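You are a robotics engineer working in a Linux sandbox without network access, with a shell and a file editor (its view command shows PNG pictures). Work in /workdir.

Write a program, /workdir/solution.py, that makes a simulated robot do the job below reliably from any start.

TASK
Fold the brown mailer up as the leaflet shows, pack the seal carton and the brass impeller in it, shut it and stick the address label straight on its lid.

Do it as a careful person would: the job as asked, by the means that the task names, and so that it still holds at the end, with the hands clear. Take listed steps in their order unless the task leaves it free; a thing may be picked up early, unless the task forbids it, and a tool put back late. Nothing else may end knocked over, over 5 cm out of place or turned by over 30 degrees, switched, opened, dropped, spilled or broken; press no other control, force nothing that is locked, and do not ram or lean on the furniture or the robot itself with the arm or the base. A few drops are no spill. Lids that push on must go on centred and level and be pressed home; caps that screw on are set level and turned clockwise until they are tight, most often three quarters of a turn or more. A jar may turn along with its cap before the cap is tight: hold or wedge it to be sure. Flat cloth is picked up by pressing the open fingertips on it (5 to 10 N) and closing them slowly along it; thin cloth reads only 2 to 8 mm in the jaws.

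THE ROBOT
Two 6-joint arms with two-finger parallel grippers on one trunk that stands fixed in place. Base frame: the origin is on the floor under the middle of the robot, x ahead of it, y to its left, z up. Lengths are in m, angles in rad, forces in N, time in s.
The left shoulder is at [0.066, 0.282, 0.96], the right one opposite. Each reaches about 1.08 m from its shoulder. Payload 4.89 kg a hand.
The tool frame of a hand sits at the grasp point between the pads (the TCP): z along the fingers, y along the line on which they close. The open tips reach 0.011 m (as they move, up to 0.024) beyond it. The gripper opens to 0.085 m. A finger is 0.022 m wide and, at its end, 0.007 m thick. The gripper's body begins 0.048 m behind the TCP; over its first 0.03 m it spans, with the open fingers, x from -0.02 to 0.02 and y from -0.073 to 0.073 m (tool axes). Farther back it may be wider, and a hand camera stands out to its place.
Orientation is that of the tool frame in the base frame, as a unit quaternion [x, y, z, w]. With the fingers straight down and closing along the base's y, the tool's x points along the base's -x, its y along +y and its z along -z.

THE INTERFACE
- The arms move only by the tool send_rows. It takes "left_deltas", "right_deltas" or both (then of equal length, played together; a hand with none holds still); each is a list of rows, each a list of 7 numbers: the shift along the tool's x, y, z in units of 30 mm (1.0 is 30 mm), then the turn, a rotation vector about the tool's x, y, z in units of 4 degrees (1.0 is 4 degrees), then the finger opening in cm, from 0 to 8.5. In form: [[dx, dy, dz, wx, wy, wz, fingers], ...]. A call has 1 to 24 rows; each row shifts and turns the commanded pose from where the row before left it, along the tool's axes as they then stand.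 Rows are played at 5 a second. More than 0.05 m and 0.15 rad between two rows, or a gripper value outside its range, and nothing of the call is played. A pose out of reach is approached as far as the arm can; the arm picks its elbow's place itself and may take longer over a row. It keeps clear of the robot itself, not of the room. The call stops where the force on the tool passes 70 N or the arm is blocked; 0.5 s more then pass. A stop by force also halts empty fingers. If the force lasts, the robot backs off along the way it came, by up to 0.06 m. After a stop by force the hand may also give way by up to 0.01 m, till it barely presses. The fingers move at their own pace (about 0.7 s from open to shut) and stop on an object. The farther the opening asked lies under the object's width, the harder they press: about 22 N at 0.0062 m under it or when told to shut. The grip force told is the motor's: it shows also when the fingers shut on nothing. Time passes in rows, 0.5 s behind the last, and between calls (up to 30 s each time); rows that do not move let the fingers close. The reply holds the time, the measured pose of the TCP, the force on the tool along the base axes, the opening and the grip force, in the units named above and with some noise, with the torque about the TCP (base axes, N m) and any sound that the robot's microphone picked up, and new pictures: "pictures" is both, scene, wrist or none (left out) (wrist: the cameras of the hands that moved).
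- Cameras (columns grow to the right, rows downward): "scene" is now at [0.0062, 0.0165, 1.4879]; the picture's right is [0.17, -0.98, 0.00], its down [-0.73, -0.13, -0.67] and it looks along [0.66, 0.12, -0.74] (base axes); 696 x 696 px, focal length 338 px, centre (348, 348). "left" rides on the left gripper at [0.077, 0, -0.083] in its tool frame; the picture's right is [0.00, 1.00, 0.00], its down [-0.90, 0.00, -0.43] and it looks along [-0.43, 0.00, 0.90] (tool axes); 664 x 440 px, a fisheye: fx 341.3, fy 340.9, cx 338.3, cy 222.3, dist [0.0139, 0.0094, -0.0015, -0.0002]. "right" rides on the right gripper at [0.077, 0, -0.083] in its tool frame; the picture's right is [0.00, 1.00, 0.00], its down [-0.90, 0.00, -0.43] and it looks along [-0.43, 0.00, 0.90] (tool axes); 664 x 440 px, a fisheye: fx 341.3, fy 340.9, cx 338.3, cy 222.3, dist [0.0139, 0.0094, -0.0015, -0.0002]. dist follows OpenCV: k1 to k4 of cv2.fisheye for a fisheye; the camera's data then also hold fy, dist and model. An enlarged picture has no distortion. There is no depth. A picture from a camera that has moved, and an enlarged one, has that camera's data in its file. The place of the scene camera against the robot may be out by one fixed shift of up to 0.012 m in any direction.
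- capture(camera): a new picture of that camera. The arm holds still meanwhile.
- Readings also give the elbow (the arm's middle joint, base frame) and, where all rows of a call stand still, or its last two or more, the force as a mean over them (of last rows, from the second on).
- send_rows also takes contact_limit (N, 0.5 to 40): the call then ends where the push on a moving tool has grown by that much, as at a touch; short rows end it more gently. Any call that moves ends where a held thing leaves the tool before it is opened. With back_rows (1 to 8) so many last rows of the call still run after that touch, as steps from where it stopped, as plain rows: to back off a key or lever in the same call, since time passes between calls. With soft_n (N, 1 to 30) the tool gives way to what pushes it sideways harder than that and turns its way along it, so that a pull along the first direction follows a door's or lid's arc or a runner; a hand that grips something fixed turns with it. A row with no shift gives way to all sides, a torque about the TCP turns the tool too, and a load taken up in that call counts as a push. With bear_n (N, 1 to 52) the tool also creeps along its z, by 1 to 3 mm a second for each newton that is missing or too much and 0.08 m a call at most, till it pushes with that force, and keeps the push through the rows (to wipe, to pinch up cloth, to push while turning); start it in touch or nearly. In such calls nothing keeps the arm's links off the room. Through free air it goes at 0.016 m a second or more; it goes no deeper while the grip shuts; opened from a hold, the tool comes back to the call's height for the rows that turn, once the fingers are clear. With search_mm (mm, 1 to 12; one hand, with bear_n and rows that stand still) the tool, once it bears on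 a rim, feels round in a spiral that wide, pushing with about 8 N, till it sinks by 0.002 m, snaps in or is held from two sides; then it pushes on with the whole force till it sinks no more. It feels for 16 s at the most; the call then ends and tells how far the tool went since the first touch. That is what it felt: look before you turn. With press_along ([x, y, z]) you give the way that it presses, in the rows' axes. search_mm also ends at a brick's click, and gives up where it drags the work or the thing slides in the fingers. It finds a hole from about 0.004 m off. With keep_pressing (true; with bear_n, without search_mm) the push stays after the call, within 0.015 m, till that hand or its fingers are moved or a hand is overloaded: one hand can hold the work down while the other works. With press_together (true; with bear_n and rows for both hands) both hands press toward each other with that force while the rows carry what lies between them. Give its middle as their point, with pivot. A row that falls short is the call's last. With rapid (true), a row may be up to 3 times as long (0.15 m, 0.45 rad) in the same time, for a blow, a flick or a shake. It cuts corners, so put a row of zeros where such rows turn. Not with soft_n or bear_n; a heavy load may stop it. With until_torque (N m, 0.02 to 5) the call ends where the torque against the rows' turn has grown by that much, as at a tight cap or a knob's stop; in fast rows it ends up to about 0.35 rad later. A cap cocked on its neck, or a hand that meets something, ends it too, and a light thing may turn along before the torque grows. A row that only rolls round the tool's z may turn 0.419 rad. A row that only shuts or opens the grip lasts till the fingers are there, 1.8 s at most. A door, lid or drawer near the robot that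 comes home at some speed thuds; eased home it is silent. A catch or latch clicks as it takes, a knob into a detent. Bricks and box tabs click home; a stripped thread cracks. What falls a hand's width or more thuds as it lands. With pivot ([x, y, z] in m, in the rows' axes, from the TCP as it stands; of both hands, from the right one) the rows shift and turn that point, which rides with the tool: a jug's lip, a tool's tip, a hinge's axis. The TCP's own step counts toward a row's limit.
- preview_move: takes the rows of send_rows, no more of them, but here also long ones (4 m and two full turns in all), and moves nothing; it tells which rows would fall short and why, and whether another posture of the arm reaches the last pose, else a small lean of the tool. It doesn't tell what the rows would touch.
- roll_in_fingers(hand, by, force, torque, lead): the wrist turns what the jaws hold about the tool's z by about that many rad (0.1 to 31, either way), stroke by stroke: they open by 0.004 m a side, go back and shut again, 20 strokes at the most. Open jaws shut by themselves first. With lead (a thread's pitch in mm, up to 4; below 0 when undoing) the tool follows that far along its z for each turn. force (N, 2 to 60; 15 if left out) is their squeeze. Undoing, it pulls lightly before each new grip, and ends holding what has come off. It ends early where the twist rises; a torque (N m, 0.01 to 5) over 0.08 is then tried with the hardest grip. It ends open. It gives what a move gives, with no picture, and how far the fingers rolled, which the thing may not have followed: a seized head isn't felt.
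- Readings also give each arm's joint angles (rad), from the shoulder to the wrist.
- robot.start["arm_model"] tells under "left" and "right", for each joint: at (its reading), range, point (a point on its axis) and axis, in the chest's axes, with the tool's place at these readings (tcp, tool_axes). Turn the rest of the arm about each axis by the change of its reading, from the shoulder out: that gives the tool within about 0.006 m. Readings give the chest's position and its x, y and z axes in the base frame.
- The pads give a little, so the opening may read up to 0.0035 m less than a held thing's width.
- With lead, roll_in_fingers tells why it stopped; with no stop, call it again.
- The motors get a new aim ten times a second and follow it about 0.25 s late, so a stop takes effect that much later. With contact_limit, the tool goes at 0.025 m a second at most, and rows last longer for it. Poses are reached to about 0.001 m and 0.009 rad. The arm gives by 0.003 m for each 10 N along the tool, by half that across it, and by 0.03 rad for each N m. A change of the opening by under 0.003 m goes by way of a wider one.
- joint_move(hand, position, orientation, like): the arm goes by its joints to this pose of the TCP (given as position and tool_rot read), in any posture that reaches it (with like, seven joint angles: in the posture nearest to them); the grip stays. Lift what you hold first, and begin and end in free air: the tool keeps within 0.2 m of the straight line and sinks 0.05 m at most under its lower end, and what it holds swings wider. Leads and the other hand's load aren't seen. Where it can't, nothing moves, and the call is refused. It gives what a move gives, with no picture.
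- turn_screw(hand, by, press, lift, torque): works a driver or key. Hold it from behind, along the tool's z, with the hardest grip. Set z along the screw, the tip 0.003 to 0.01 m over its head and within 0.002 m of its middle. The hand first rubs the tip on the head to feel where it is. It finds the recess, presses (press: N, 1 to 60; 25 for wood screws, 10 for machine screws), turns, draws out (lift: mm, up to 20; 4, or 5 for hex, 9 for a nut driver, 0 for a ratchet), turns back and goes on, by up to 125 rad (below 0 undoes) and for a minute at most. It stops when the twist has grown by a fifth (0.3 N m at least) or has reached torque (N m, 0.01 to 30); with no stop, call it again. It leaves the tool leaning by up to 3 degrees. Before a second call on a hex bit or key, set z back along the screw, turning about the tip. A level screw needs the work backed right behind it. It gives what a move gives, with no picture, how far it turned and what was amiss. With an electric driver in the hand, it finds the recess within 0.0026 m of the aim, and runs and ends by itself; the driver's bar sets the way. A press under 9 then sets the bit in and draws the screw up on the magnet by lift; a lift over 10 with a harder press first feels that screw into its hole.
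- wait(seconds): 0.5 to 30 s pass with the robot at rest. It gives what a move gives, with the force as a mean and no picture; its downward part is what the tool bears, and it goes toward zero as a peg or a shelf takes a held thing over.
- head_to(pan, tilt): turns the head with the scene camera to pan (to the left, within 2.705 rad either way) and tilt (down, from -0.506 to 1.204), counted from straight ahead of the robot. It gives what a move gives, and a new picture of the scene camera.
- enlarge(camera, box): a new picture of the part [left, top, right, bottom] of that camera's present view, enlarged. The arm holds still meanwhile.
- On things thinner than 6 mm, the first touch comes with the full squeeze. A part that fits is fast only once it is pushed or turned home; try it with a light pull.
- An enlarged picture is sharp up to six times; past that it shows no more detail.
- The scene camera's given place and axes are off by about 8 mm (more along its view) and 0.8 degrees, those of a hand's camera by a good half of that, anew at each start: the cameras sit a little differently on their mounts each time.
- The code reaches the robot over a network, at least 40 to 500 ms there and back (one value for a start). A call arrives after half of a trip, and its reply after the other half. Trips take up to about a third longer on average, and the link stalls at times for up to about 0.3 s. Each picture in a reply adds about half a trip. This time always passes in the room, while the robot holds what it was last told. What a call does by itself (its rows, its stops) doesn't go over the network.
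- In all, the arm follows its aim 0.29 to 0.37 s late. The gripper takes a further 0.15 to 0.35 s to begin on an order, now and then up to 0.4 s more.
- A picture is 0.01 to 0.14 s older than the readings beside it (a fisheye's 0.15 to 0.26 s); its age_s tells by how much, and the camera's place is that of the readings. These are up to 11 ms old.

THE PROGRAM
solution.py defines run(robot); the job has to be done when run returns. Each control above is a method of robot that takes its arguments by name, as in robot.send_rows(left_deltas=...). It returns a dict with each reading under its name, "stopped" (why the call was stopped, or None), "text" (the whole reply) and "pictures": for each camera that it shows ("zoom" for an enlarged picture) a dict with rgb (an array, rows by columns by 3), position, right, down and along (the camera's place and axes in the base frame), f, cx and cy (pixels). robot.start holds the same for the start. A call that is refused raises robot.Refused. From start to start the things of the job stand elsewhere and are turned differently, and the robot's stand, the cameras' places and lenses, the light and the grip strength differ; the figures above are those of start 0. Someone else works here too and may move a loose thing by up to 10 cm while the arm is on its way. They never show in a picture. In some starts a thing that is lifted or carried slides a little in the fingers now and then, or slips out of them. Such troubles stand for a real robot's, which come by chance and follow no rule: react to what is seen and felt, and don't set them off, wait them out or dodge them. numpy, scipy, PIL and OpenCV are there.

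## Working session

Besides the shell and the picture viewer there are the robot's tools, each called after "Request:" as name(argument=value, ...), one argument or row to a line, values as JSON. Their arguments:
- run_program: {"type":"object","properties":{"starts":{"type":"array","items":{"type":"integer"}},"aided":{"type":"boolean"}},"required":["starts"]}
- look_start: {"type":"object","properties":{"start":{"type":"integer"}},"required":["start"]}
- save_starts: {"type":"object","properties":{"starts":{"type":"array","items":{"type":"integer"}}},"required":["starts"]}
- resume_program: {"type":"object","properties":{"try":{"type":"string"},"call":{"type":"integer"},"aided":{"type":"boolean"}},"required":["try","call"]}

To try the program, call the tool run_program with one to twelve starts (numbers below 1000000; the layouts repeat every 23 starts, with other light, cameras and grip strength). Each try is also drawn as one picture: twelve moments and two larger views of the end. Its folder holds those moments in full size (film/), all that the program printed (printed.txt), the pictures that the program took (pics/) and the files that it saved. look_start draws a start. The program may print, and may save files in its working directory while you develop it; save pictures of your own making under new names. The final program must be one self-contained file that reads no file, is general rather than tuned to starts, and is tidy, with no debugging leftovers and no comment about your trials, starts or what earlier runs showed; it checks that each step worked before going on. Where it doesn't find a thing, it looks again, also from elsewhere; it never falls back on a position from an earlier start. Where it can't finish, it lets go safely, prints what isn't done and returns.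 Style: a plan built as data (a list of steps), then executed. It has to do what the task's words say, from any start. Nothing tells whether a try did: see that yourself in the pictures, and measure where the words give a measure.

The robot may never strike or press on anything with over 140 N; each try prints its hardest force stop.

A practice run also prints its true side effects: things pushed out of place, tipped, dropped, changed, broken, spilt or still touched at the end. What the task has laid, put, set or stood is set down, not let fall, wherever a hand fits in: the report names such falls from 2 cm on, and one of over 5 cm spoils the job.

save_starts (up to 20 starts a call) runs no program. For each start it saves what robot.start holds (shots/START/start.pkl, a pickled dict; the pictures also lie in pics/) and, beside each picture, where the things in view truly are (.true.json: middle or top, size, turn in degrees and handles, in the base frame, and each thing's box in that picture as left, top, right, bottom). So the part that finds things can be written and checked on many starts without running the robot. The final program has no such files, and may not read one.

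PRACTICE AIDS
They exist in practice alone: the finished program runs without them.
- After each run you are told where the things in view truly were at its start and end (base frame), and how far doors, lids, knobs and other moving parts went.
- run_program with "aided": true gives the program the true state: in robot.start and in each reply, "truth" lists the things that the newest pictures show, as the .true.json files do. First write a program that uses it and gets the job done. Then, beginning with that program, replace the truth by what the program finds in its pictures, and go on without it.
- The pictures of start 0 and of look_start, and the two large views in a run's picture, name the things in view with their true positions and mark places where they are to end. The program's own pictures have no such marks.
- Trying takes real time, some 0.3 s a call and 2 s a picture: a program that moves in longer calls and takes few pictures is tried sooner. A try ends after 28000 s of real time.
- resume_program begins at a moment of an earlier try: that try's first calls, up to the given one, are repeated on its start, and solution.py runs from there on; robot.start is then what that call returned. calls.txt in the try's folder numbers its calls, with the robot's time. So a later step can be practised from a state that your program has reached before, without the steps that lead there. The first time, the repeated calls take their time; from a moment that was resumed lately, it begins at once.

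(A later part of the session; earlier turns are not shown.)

```bash
cd /workdir; ls; ls dev runs; wc -l dev/*.py; cat dev/core.py
```

```text
dev
pics
runs
shots
solution.py
start0
dev:
core.py
dbg.py
e1.py
e2.py
e3.py
e4.py
kin.py
lay.py
lib0.py
lib1.py
lib2.py
loc.py
mont.py
rep.py
vis.py

runs:
002_start0
003_start0
004_start0
005_start0
006_start0
007_start0
008_start0
009_start0
010_start0
011_start0
012_start0
013_start0
014_start0
015_start0
  165 dev/core.py
   41 dev/dbg.py
   48 dev/e1.py
   80 dev/e2.py
   92 dev/e3.py
   34 dev/e4.py
   40 dev/kin.py
   25 dev/lay.py
   13 dev/lib0.py
   90 dev/lib1.py
   90 dev/lib2.py
   14 dev/loc.py
    8 dev/mont.py
  223 dev/rep.py
   14 dev/vis.py
  977 total
import numpy as np, cv2, time
from scipy.spatial.transform import Rotation

HANDS = ('left', 'right')
TABLE = 740.0
UP = np.array([0., 0., 1.])


class Failed(Exception):
    """A step did not have the effect it should have."""


def sind(a): return np.sin(np.radians(a))
def cosd(a): return np.cos(np.radians(a))
def vec(*a): return np.array(a, float)
def turn(v): return Rotation.from_rotvec(np.radians(v)).as_matrix()
def turn_z(a): return turn([0, 0, a])
def other(hand): return HANDS[hand == 'left']


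def pose(x, y, z, az=-90, lx=0, ly=0, gap=0):
    """Fingertip place, bearing of the hand camera, lean of the hand towards x and y, opening."""
    return vec(x, y, z, az, lx, ly, gap)


def but(p, **changes):
    """Pose p with some entries set (x=...) or shifted (dx=...)."""
    p = p.copy()
    names = ('x', 'y', 'z', 'az', 'lx', 'ly', 'gap')
    for name, value in changes.items():
        if name in names:
            p[names.index(name)] = value
        else:
            p[names.index(name[1:])] += value
    return p


def mirrored(p):
    return p * vec(-1, 1, 1, -1, -1, 1, 1) - vec(0, 0, 0, 180, 0, 0, 0)


def tool_axes(p):
    return turn([-p[5], p[4], 0]) @ turn_z(p[3]) @ np.diag([1., -1., -1.])


def tip_reach(gap):
    """How far the fingertips stand beyond the tool's centre point."""
    return np.sqrt(57.5 ** 2 - (np.clip(gap, 0, 85) / 2 - 5.5) ** 2) - 33.6


def tcp(p):
    axes = tool_axes(p)
    return p[:3] - axes[:, 2] * tip_reach(p[6]), axes


class Frame:
    """A frame on the table top: at yaw 0 its x points to the robot's right and its y away from it."""

    def __init__(self, x, y, yaw=0.0):
        self.origin, self.yaw, self.axes = vec(x, y, TABLE), yaw, turn_z(yaw - 90)

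    def point(self, p): return np.asarray(p, float) @ self.axes.T + self.origin
    def local(self, p): return (np.asarray(p, float) - self.origin) @ self.axes

    def to_base(self, p):
        return np.r_[self.point(p[:3]), p[3] + self.yaw - 90, self.axes[:2, :2] @ p[4:6], p[6]]

    def from_base(self, p):
        return np.r_[self.local(p[:3]), p[3] - self.yaw + 90, p[4:6] @ self.axes[:2, :2], p[6]]


class Arms:
    """Moves the hands along poses given in self.frame."""

    def __init__(self, robot):
        self.robot, self.reading, self.frame = robot, robot.start, Frame(700, 0)
        self.target = {h: self.measured(h, self.gap(h) * (self.gap(h) > 2)) for h in HANDS}
        self.clicks = 0

    def gap(self, hand): return float(np.clip(1000 * self.reading[hand + '_finger_gap'], 0, 85))

    def measured(self, hand, gap):
        axes = Rotation.from_quat(self.reading[hand + '_tool_rot']).as_matrix()
        top = -axes[:, 2]
        lean = top[:2] / max(np.hypot(*top[:2]), 1e-9) * np.degrees(np.arccos(np.clip(top[2], -1, 1)))
        camera = turn([-lean[1], lean[0], 0]).T @ axes[:, 0]
        tip = 1000 * vec(*self.reading[hand + '_position']) + axes[:, 2] * tip_reach(gap)
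        return np.r_[tip, np.degrees(np.arctan2(camera[1], camera[0])) % 360 - 360, lean, gap]

    def at(self, hand): return self.frame.from_base(self.measured(hand, self.target[hand][6]))
    def aim(self, hand): return self.frame.from_base(self.target[hand])

    def force(self, hand):
        return vec(*self.reading.get(hand + '_mean force', self.reading[hand + '_contact_force'])) @ self.frame.axes

    def resync(self, hand, turned=False):
        n = 6 if turned else 3
        self.target[hand][:n] = self.measured(hand, self.target[hand][6])[:n]

    def send(self, **call):
        self.reading = self.robot.send_rows(**call)
        return self.reading

    def move(self, paths, step=45, swing=8.2, still=0, push=None, **options):
        """Play the hands' paths together, waypoint by waypoint. True if the call was stopped."""
        for h in paths:
            if np.linalg.norm(self.force(h)) < 3.5 and np.linalg.norm((self.at(h) - self.aim(h))[:3]) > 1.5:
                self.resync(h)
        track = {h: [self.target[h]] for h in paths}
        for i in range(max(map(len, paths.values()))):
            legs = {h: (track[h][-1], self.frame.to_base(path[min(i, len(path) - 1)])) for h, path in paths.items()}
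            n = 1
            while not all(self.fits(np.linspace(a, b, n + 1), step, swing) for a, b in legs.values()):
                n += 1
            for h, (a, b) in legs.items():
                track[h] += [np.r_[p[:6], b[6]] + np.r_[tool_axes(p)[:, 2] * (tip_reach(b[6]) - tip_reach(p[6])), 0, 0, 0, 0]
                             for p in np.linspace(a, b, n + 1)[1:]]
        rows = {h: [self.row(a, b) for a, b in zip(t, t[1:] + t[-1:] * still)] for h, t in track.items()}
        for h, t in track.items():
            rows[h] += [self.row(t[-1], t[-1])] * (len(t) - 1 + still - len(rows[h]))
        count = len(next(iter(rows.values())))
        for i in range(0, count, 24):
            if push is not None:
                t = next(iter(track.values()))
                way = tool_axes(t[min(i, len(t) - 1)]).T @ self.frame.axes @ push
                options['press_along'] = [float(x) for x in way / np.linalg.norm(way)]
            stopped = self.send(**{h + '_deltas': r[i:i + 24] for h, r in rows.items()}, **options)['stopped']
            if stopped:
                break
        for h, t in track.items():
            self.target[h] = t[-1].copy()
            if stopped or 'bear_n' in options:
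                self.resync(h, turned=bool(stopped))
        return bool(stopped)

    def fits(self, poses, step, swing):
        rows = np.array([self.row(a, b) for a, b in zip(poses, poses[1:])])
        return (np.linalg.norm(rows[:, :3], axis=1).max() * 30 <= step + 1e-3
                and np.linalg.norm(rows[:, 3:6], axis=1).max() * 4 <= swing + 1e-3)

    @staticmethod
    def row(a, b):
        (p, axes), (q, next_axes) = tcp(a), tcp(b)
        spin = Rotation.from_matrix(axes.T @ next_axes).as_rotvec(degrees=True)
        return [round(float(x), 6) for x in (*(axes.T @ (q - p) / 30), *(spin / 4), b[6] / 10)]

    def go(self, hand, *path, **options): return self.move({hand: path}, **options)

    def settle(self, hand, goal, tolerance=0.8):
        """Take out what is left of the error at the end of a move."""
        for _ in range(3):
            if np.abs(self.at(hand)[:3] - goal[:3]).max() < tolerance:
                return
            self.resync(hand)
            self.go(hand, goal, still=1)

    def press(self, hand, newtons, way=-UP, rows=5):
        """Bear on what lies ahead and keep bearing. True once the force has built up."""
        for _ in range(5):
            self.go(hand, self.aim(hand), still=rows - 1, bear_n=newtons, keep_pressing=True, push=way)
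            if -self.reading_force(hand) @ way > 0.7 * newtons:
                return True
        return False

    def reading_force(self, hand): return vec(*self.reading[hand + '_contact_force']) @ self.frame.axes
```

```bash
cd /workdir; cat dev/dbg.py; cat dev/e3.py; cat dev/e4.py; cat runs/015_start0/calls.txt
```

```text
np.set_printoptions(precision=1, suppress=True, linewidth=200)
class Dev(Arms):
    def __init__(s, robot):
        super().__init__(robot); s.n = 0; s.A = {}; s.local = hasattr(type(robot), 'shot'); s.cam = None; s.calls = 0; s.seen = set(); s.t0 = time.time()
    def send(s, **k):
        r = super().send(**k); s.calls += 1
        t = [l for l in r['text'].split('time_s')[0].strip().split('\n') if l and 'changed by as much' not in l]
        t += [l for l in r['text'].split('time_s')[-1].split('\n')[1:] if l and not l.startswith(('left_', 'right_', 'chest', 'head pan', 'left joints', 'right joints'))]
        t = [l for l in t if not (l.startswith(('stops so far', 'hardest')) and l in s.seen)]; s.seen |= set(t)
        if t: print('  !!', ' | '.join(t)[:260])
        if 'would meet' in r['text'] or 'blocked' in r['text'] or 'passed' in (r['stopped'] or ''):
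            s.bad = getattr(s, 'bad', 0) + 1
            if s.bad > getattr(s, 'allow', 0): raise Failed('blocked')
        return r
    def log(s, t='', hs=HANDS):
        print(t, 't=%.0f' % s.reading['time_s'], *[h[0].upper() + str(s.at(h)[:3]) + ' F' + str(s.force(h)) + (' g%.1f' % s.gap(h) if s.target[h][6] or s.gap(h) > 1 else '') for h in ([hs] if isinstance(hs, str) else hs)], (s.reading['stopped'] or '')[:30])
    def snap(s, name, p=(0, 30, 40), w=75, real=True, **k):
        if not s.local and not real: return
        s.n += 1; c = s.frame.point(p) / 1000
        if s.local:
            s.robot.shot('%d %s' % (s.n, name), c, **k); r = s.robot.reply(None)
        else:
            if s.cam is None: s.cam = s.robot.start['pictures'].get('scene') or s.robot.capture(camera='scene')['pictures']['scene']
            m = s.cam; d = c - m['position']
            u = m['cx'] + m['f'] * (d @ m['right']) / (d @ m['along']); v = m['cy'] + m['f'] * (d @ m['down']) / (d @ m['along'])
            r = s.robot.enlarge(camera='scene', box=[int(u - w), int(v - w), int(u + w), int(v + w)]); s.calls += 1
            im = r['pictures']['zoom']['rgb'][:, :, ::-1].copy(); cv2.putText(im, '%d %s' % (s.n, name), (5, 25), 0, 0.8, (0, 255, 255), 2); cv2.imwrite('s%02d.png' % s.n, im)
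        s.state('#%d %s' % (s.n, name), r)
    def state(s, name, r=None, hs=()):
        out = []
        for t in (r or s.reading).get('truth') or []:
            if 'now' in t:
                n = t['name'][13:]; s.A[n] = t['now']
                if abs(t['now']) > 1.5: out.append((''.join(w[0] for w in n.split()).upper() if n != 'lid' else 'Lid') + '=%.0f' % t['now'])
            elif t['name'] == 'brown mailer':
                s.true = Frame(1000 * t['centre'][0], 1000 * t['centre'][1], t['yaw'] + 90)
                out.append('@%s %.0f/%s' % (s.frame.local(1000 * np.array(t['centre'])).round(), s.true.yaw - s.frame.yaw, t['tilt']))
        print('  c%d t%.0f' % (s.calls, s.reading['time_s']), name, ' '.join(sorted(out)), *[h[0].upper() + str(s.at(h)[:3]) + ' F' + str(s.force(h)) + (' g%.1f' % s.gap(h) if s.target[h][6] or s.gap(h) > 1 else '') for h in ([hs] if isinstance(hs, str) else hs)], *([' '.join(sorted(s.robot.touch))] if s.local and getattr(s, 'verbose', 0) else []))
        if s.local: s.robot.touch = set()
    def wait(s, t): s.reading = s.robot.wait(seconds=t); s.calls += 1

def side_of(hand): return (lambda p: p) if hand == 'right' else mirrored

def under(hinge, L, a, lean=45, ov=14):
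    """(outward, up) place of a leaning fingertip that holds a panel at angle a"""
    d = vec(cosd(a), sind(a)); axis = vec(sind(lean), cosd(lean)); face = vec(-cosd(lean), sind(lean))
    c = d * L - axis * ov if a < 90 - lean else d * (L - ov)
    return vec(hinge, 1.5) + c + 1.5 * vec(sind(a), -cosd(a)) - 11 * face

def beside(edge, hinge, r, a, ov=24):
    """(along the hinge, outward, up) place of a fingertip, leaning 45 degrees along the hinge, that holds a panel's side edge"""
    n = vec(0, -sind(a), cosd(a)); E = vec(edge, hinge + r * cosd(a), 1.5 + r * sind(a))
    return E - ov * vec(.707, 0, .707) - n * np.interp(a, [0, 30, 60, 90, 135], [17, 18, 16, 13, 0])

def back_wall(b):
    b.move({'left': [pose(-30, -100, 70, ly=-50), pose(-30, -100, 16, ly=-50)], 'right': [pose(170, 180, 90, az=-180, lx=45), pose(160, 180, 10, az=-180, lx=45)]})
    b.go('left', pose(-30, -100, -6, ly=-50), step=8); b.log('tilt'); b.snap('tilt', (50, 50, 20), az=-90, el=10, width=0.5)
    b.go('right', pose(112, 180, 10, az=-180, lx=45), step=20)
    b.go('left', pose(-30, -100, 30, ly=-52), pose(-30, 3, 36, ly=-62), pose(-30, 3, 16, ly=-62), step=25)
    b.press('left', 30); b.log('hold'); b.snap('under', (50, 50, 20), az=-120, el=20, width=0.5)
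    def w(a): return pose(*beside(134.3, 56.5, 126, a), az=-180, lx=45)
    def v(a, x=60, r=48):
        return pose(x, 56.5 + r * cosd(a) + 11 * sind(a), 1.5 + r * sind(a) - 11 * cosd(a), az=-160, lx=35, ly=np.interp(a, [90, 135], [32, 0]))
    b.go('right', *[w(a) for a in range(25, 91, 13)], step=30); b.snap('90', (0, 50, 100), real=False, az=-110)
    b.go('right', v(95, 95, 100), v(95, 70, 70), v(95), step=30); b.snap('95', (0, 50, 100), real=False, az=-110)
    b.go('right', *[v(a) for a in (110, 125, 141)], step=15, still=2); b.log('over'); b.snap('135', (0, 0, 60), az=-90, el=10)
    b.move({'right': [v(110), v(85), v(60), but(v(60), x=175, dy=10, dz=10)]}); b.go('left', but(b.aim('left'), dz=25)); b.snap('rel', (0, 50, 100))

def front_wall(b):
    def w(a, **k):
        u, z = under(56.5, 62.9, a, **k); return pose(45, -u, z, ly=-45)
    b.move({'left': [pose(-30, 0, 30, ly=-55), pose(-45, 18, 40, lx=-25), pose(-45, 18, 10, lx=-25)], 'right': [pose(200, 0, 140, az=-135, lx=20), pose(120, -150, 80, ly=-45), pose(45, -150, 10, ly=-45)]})
    b.press('left', 30); b.log('hold')
    b.go('right', but(w(-8), dy=-25), w(-8))
    b.go('right', *[w(a) for a in (5, 18, 30, 44, 60, 75, 90)], step=15)
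    b.go('right', *[w(a, ov=11) for a in (105, 120, 139)], step=15, still=2); b.log('over'); b.snap('135', (0, -30, 30))
    b.go('right', *[w(a) for a in (110, 85, 60)]); b.snap('rel', (0, -30, 30))
    b.go('right', *[w(a, ov=11) for a in (85, 110, 139)], step=25); b.robot.wait(seconds=8)
    b.go('right', *[w(a) for a in (110, 85, 60)]); b.snap('rel', (0, -30, 30))

def ears(b, hand):
    m = side_of(hand); s = 1 if hand == 'right' else -1
    def w(e, x, y, z, bearing, lean=55): return m(pose(x, e * y, z, az=-180 + e * bearing, lx=lean * cosd(bearing), ly=e * lean * sind(bearing)))
    for e in (-1, 1):
        v = dict(p=(s * 90, e * 40, 30), az=180 + s * 20, el=70, width=0.3)
        b.go(hand, w(e, 165, 100, 45, 30), w(e, 130, 80, 17, 30), w(e, 126, 52, 17, 20), step=25); b.snap('ear', real=False, **v)
        b.go(hand, w(e, 112, 32, 18, 5), w(e, 92, 24, 20, -10), step=25); b.snap('ear', real=False, **v)
        b.go(hand, w(e, 72, 27, 22, -20), w(e, 61, 37, 22, -25), step=25, still=1); b.log('ear', hand); b.snap('ear', **v)
        b.go(hand, w(e, 72, 24, 24, -20), w(e, 125, 16, 28, 0), w(e, 175, 0, 45, 0)); b.snap('rel', **v)


def side_wall(b, hand):
    m = side_of(hand); s = 1 if hand == 'right' else -1
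    v = dict(p=(s * 100, 0, 50), az=180, el=25, width=0.3)
    def w(a, ov):
        along, u, z = beside(52, 93.2, 104, a, ov); return m(pose(u, -along, z, ly=-45))
    def die(x, z, lean, gap, y=0, ly=0):
        return m(pose(x + (gap / 2 + 3.5) * cosd(lean), y, z - (gap / 2 + 3.5) * sind(lean), lx=lean, ly=ly, gap=gap))
    b.go(hand, m(pose(200, -90, 40, ly=-45)), but(w(-3, 8), dy=-30), w(-3, 8)); b.snap('ready', real=False, **v)
    b.go(hand, w(12, 9), w(25, 22), *[w(a, 26) for a in (40, 55, 70, 85)], step=20); b.snap('85', **v)
    b.go(hand, die(104, 100, 10, 50, -22, -30), step=15, still=2); b.snap('open', real=False, **v)
    b.go(hand, die(78, 103, 20, 50, -5, -10), die(47, 103, 20, 50), step=15); b.snap('b', real=False, **v)
    b.go(hand, die(47, 80, 20, 50), step=10); b.snap('c', **v)
    b.go(hand, die(47, 62, 20, 50), step=10); b.log('d', hand); b.snap('d', **v)
    b.go(hand, die(44, 45, 10, 50), step=10); b.log('d', hand); b.snap('d2', **v)
    b.go(hand, die(42, 34, 3, 50), step=10); b.log('e', hand); b.snap('e', **v)
    b.go(hand, die(68, 32, 0, 24), step=6, still=2); b.log('f', hand); b.snap('f', **v)
    b.go(hand, m(pose(89.8, 0, 30)), still=4); b.log('pinch', hand); b.snap('pinch', **v)
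    b.go(hand, m(pose(89.8, 0, 22)), step=3, still=2); b.log('down', hand); b.snap('down', **v)
    b.go(hand, m(pose(89.8, 0, 22, gap=24)), still=2); b.go(hand, m(pose(89.8, 0, 100, gap=24))); b.snap('done', **v)


def pull(b, goal):
    p = lambda c, z: pose(148.7 + c, 68.8 + c, z)
    both = lambda *P: {'left': [mirrored(q) for q in P], 'right': list(P)}
    b.move(both(p(6, 120), p(6, 12))); b.move(both(p(6, 2)), still=1)
    b.move(both(p(6, 2)), still=3, bear_n=4, keep_pressing=True); b.log('down')
    z = {h: b.aim(h)[2] for h in HANDS}; start = b.frame
    def at(h, t):
        f = Frame(*(start.origin + t * (goal.origin - start.origin))[:2], start.yaw + t * (goal.yaw - start.yaw))
        return start.from_base(f.to_base(side_of(h)(but(p(0.6, z[h]), y=68.8))))
    b.move({h: [at(h, t) for t in (0, .25, .5, .75, 1)] for h in HANDS}, step=14, bear_n=4, keep_pressing=True, still=1); b.frame = goal; b.log('pulled')
    b.move(both(p(4, 3), p(4, 40))); b.snap('pulled', w=110)

def run(robot):
    b = Dev(robot); b.frame = Frame(724.1, 101.2, -13.1)
    pull(b, Frame(627, 90)); b.frame = b.true
    back_wall(b); b.frame = b.true
    front_wall(b); b.frame = b.true
    b.go('right', pose(130, -120, 60, az=-135, lx=30, ly=-30))
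    ears(b, 'right'); b.frame = b.true
    side_wall(b, 'right'); print(time.time() - b.t0)

def side_of(hand): return (lambda p: p) if hand == 'right' else mirrored

def under(hinge, L, a, lean=45, ov=14):
    """(outward, up) place of a leaning fingertip that holds a panel at angle a"""
    d = vec(cosd(a), sind(a)); axis = vec(sind(lean), cosd(lean)); face = vec(-cosd(lean), sind(lean))
    c = d * L - axis * ov if a < 90 - lean else d * (L - ov)
    return vec(hinge, 1.5) + c + 1.5 * vec(sind(a), -cosd(a)) - 11 * face

def beside(edge, hinge, r, a, ov=24):
    """(along the hinge, outward, up) place of a fingertip, leaning 45 degrees along the hinge, that holds a panel's side edge"""
    n = vec(0, -sind(a), cosd(a)); E = vec(edge, hinge + r * cosd(a), 1.5 + r * sind(a))
    return E - ov * vec(.707, 0, .707) - n * np.interp(a, [0, 30, 60, 90, 135], [17, 18, 16, 13, 0])


def run(robot):
    b = Dev(robot); b.frame = Frame(620, 96, 3); b.snap('start', (0, -30, 30)); b.frame = b.true
    def w(a, x=20, **k):
        u, z = under(56.5, 62.9, a, **k); return pose(x, -u, z, ly=-45)
    def over(top, T):
        b.go('right', *[w(a, ov=13) for a in [a for a in (90, 110, 125, 140, 152) if a < top] + [top]], step=15, still=2); b.state('over%d' % top, hs='right')
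        if T: b.wait(T); b.state('held %d' % T, hs='right')
        b.go('right', *[w(a) for a in [a for a in (150, 130, 110, 90, 70, 55) if a < top]], step=12); b.state('rel')
    over(139, 0); b.wait(5); b.state('5 s')
    over(139, 0)
    over(139, 4)
    over(139, 15); b.wait(8); b.state('8 s')
    over(150, 0)
    over(162, 0); b.snap('162', (0, -30, 30))
    def inside(a): return pose(20, -56.5 - 55 * cosd(a) + 13, 52, ly=-10)
    b.go('right', pose(20, -110, 95, ly=-20), pose(20, -30, 95, ly=-10), pose(20, -30, 52, ly=-10))
    for a in (75, 60, 45):
        b.go('right', inside(a), step=10, still=2); b.state('back%d' % a, hs='right')
        b.go('right', pose(20, -30, 52, ly=-10), step=12); b.state('rel')
1 3.0 s send_rows
2 4.1 s send_rows
3 5.6 s send_rows
4 9.2 s send_rows
5 10.3 s send_rows
6 10.4 s enlarge
7 14.3 s send_rows
8 15.7 s send_rows
9 15.7 s enlarge
10 17.2 s send_rows
11 19.5 s send_rows
12 21.2 s send_rows
13 21.3 s enlarge
14 24.6 s send_rows
15 26.8 s send_rows
16 29.1 s send_rows
17 29.2 s enlarge
18 32.0 s send_rows
19 32.9 s send_rows
20 33.0 s enlarge
21 38.4 s send_rows
22 40.1 s send_rows
23 42.2 s send_rows
24 44.7 s send_rows
25 46.6 s send_rows
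26 46.7 s enlarge
27 48.2 s send_rows
28 48.2 s enlarge
29 49.9 s send_rows
30 58.5 s wait
31 59.8 s send_rows
32 59.9 s enlarge
33 63.2 s send_rows
34 67.0 s send_rows
35 68.5 s send_rows
36 70.0 s send_rows
37 70.1 s enlarge
38 72.1 s send_rows
39 72.2 s enlarge
40 74.8 s send_rows
41 76.3 s send_rows
42 77.9 s send_rows
43 78.0 s enlarge
44 80.0 s send_rows
45 80.1 s enlarge
46 84.8 s send_rows
47 87.7 s send_rows
48 87.8 s enlarge
49 89.7 s send_rows
50 91.6 s send_rows
51 92.9 s send_rows
52 93.0 s enlarge
53 94.2 s send_rows
54 94.3 s enlarge
55 95.7 s send_rows
56 95.8 s enlarge
57 97.6 s send_rows
58 97.7 s enlarge
59 100.2 s send_rows
60 100.2 s enlarge
61 101.8 s send_rows
62 101.9 s enlarge
63 104.2 s send_rows
64 104.3 s enlarge
65 111.1 s send_rows
66 112.8 s send_rows
67 112.9 s enlarge
```

Request:
resume_program(
  try="015_start0",
  call=24,
  aided=true,
)

```text
start 0: the program ran to its end; ended at 123 s after 26 calls; force stops 0; side effects: ml box is still touched; picture: runs/016_start0/film.png
truly, at the start (base frame, m): brown mailer middle [0.724, 0.101, 0.741], turned -103.0 degrees; seal carton middle [0.834, -0.19, 0.749], turned -50.0 degrees; brown mailer inside top [0.728, 0.1, 0.743], turned -103.0 degrees; brass impeller middle [0.728, -0.191, 0.749], turned 21.0 degrees; address label middle [0.857, 0.378, 0.815], turned -76.0 degrees; brown mailer left front ear middle [0.666, 0.233, 0.741], turned to -0.0 degrees (shut 90.0, open 0.0); brown mailer left inner wall middle [0.769, 0.29, 0.741], turned to 0.0 degrees (shut 90.0, open 0.0); brown mailer left wall top middle [0.761, 0.257, 0.741], turned to 0.0 degrees (shut 90.0, open 0.0); brown mailer left outer wall middle [0.753, 0.223, 0.741], turned to -0.0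 degrees (shut 90.0, open 0.0); brown mailer front wall middle [0.639, 0.122, 0.741], turned to 0.0 degrees (shut 90.0, open 0.0); label feeder middle [0.891, 0.387, 0.777], turned -76.0 degrees; brown mailer left back ear middle [0.835, 0.193, 0.741], turned to 0.0 degrees (shut 90.0, open 0.0); brown mailer right inner wall middle [0.679, -0.088, 0.741], turned to 0.0 degrees (shut 90.0, open 0.0); brown mailer right wall top middle [0.687, -0.054, 0.741], turned to 0.0 degrees (shut 90.0, open 0.0); brown mailer right front ear middle [0.613, 0.009, 0.741], turned to -0.0 degrees (shut 90.0, open 0.0); brown mailer right outer wall middle [0.695, -0.02, 0.741], turned to -0.0 degrees (shut 90.0, open 0.0)
truly, at the end (base frame, m): brown mailer middle [0.622, 0.098, 0.741], turned -86.0 degrees; seal carton middle [0.834, -0.19, 0.749], turned -50.0 degrees; brown mailer inside top [0.626, 0.099, 0.743], turned -86.0 degrees; brass impeller middle [0.728, -0.191, 0.749], turned 21.0 degrees; address label middle [0.857, 0.378, 0.815], turned -76.0 degrees; brown mailer front wall middle [0.554, 0.093, 0.77], turned to 67.3 degrees (shut 90.0, open 0.0); brown mailer left outer wall middle [0.612, 0.223, 0.742], turned to 0.1 degrees (shut 90.0, open 0.0); brown mailer back wall middle [0.71, 0.105, 0.742], turned to 0.2 degrees (shut 90.0, open 0.0); brown mailer left back ear middle [0.7, 0.22, 0.742], turned to 0.0 degrees (shut 90.0, open 0.0); brown mailer left wall top middle [0.61, 0.258, 0.742], turned to 0.1 degrees (shut 90.0, open 0.0); brown mailer right front ear middle [0.556, -0.021, 0.767], turned to -16.6 degrees (shut 90.0, open 0.0); brown mailer left front ear middle [0.539, 0.206, 0.767], turned to -16.6 degrees (shut 90.0, open 0.0); brown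 mailer right outer wall middle [0.632, -0.026, 0.742], turned to 0.0 degrees (shut 90.0, open 0.0); brown mailer left inner wall middle [0.607, 0.292, 0.742], turned to -0.0 degrees (shut 90.0, open 0.0); brown mailer right wall top middle [0.634, -0.061, 0.742], turned to 0.0 degrees (shut 90.0, open 0.0); brown mailer left lid wing middle [0.788, 0.217, 0.742], turned to -0.0 degrees (shut 90.0, open 0.0)
truly, parts that move: brown mailer left front ear turns from 90 (shut) to 0 (open) degrees: -0 at the start, -31.8 to -0 on the way, -16.6 at the end; brown mailer left inner wall turns from 90 (shut) to 0 (open) degrees: 0 at the start, 0 to 0 on the way, -0 at the end; brown mailer left wall top turns from 90 (shut) to 0 (open) degrees: 0 at the start, 0 to 0.1 on the way, 0.1 at the end; brown mailer left outer wall turns from 90 (shut) to 0 (open) degrees: -0 at the start, -0 to 0.1 on the way, 0.1 at the end; brown mailer front wall turns from 90 (shut) to 0 (open) degrees: 0 at the start, -1.3 to 148.8 on the way, 67.3 at the end; brown mailer left back ear turns from 90 (shut) to 0 (open) degrees: 0 at the start, 0 to 0 on the way, 0 at the end; brown mailer right inner wall turns from 90 (shut) to 0 (open) degrees: 0 at the start, 0 to 0 on the way, 0 at the end; brown mailer right wall top turns from 90 (shut) to 0 (open) degrees: 0 at the start, 0 to 0.1 on the way, 0 at the end
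  c1 t43 #1 start @[-2. -1.  1.] 1/0 FW=88
  c2 t46 over139 @[0. 0. 1.] 0/0 FW=135 R[ 20.  -29.8  30.6] F[ 1.6 -2.5  3.8]
  c3 t49 rel @[0. 0. 1.] 0/0 FW=70
  c4 t54 5 s @[0. 0. 1.] 0/0 FW=69
  c5 t56 over139 @[0. 1. 1.] 0/0 FW=136 LFE=-2 RFE=-2 R[ 20.2 -29.4  29.9] F[ 2.2 -4.1  5.3]
  c6 t59 rel @[0. 1. 1.] 0/0 FW=74
  c7 t62 over139 @[0. 1. 1.] 0/0 FW=135 R[ 19.5 -30.4  29.7] F[ 0.6 -2.9  3.8]
  c8 t66 held 4 @[0. 1. 1.] 0/0 FW=135 R[ 19.5 -30.3  29.7] F[ 0.6 -2.9  3.9]
  c9 t69 rel @[0. 1. 1.] 0/0 FW=79
  c10 t71 over139 @[0. 1. 1.] 0/0 FW=136 LFE=-3 RFE=-3 R[ 20.  -29.1  29.7] F[ 1.3 -5.3  4.8]
  c11 t87 held 15 @[0. 1. 1.] 0/0 FW=136 LFE=-3 RFE=-3 R[ 20.  -28.6  29.7] F[ 1.2 -4.9  5. ]
  c12 t89 rel @[0. 1. 1.] 0/0 FW=81
  c13 t98 8 s @[0. 1. 1.] 0/0 FW=81
  c14 t100 over150 @[0. 2. 1.] 0/0 FW=142 LFE=-15 RFE=-15 R[ 19.6 -27.3  26.1] F[  2.8 -12.8  14.5]
  c15 t103 rel @[0. 2. 1.] 0/0 FW=82 LFE=-2 RFE=-2
  c16 t106 over162 @[0. 3. 1.] 0/0 FW=149 LFE=-32 RFE=-32 R[ 20.1 -23.2  24. ] F[  7.6 -22.1  28.7]
  c17 t109 rel @[0. 3. 1.] 0/0 FW=85 LFE=-17 RFE=-17
  c18 t109 #2 162 @[0. 3. 1.] 0/0 FW=85 LFE=-17 RFE=-17
  c20 t113 back75 @[0. 3. 1.] 0/0 FW=69 LFE=-17 RFE=-17 R[ 21.1 -59.4  51.4] F[ 0.3  0.6 -0. ]
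  c21 t114 rel @[0. 3. 1.] 0/0 FW=69 LFE=-17 RFE=-17
  c22 t117 back60 @[0. 3. 1.] 0/0 FW=58 LFE=-17 RFE=-17 R[ 20.2 -69.7  49.9] F[-0.   0.3  0.2]
  c23 t119 rel @[0. 3. 1.] 0/0 FW=67 LFE=-17 RFE=-17
  c24 t121 back45 @[0. 3. 1.] 0/0 FW=50 LFE=-17 RFE=-17 R[ 20.2 -81.2  52.4] F[-0.1  0.5  0. ]
  c25 t123 rel @[0. 3. 1.] 0/0 FW=67 LFE=-17 RFE=-17
```

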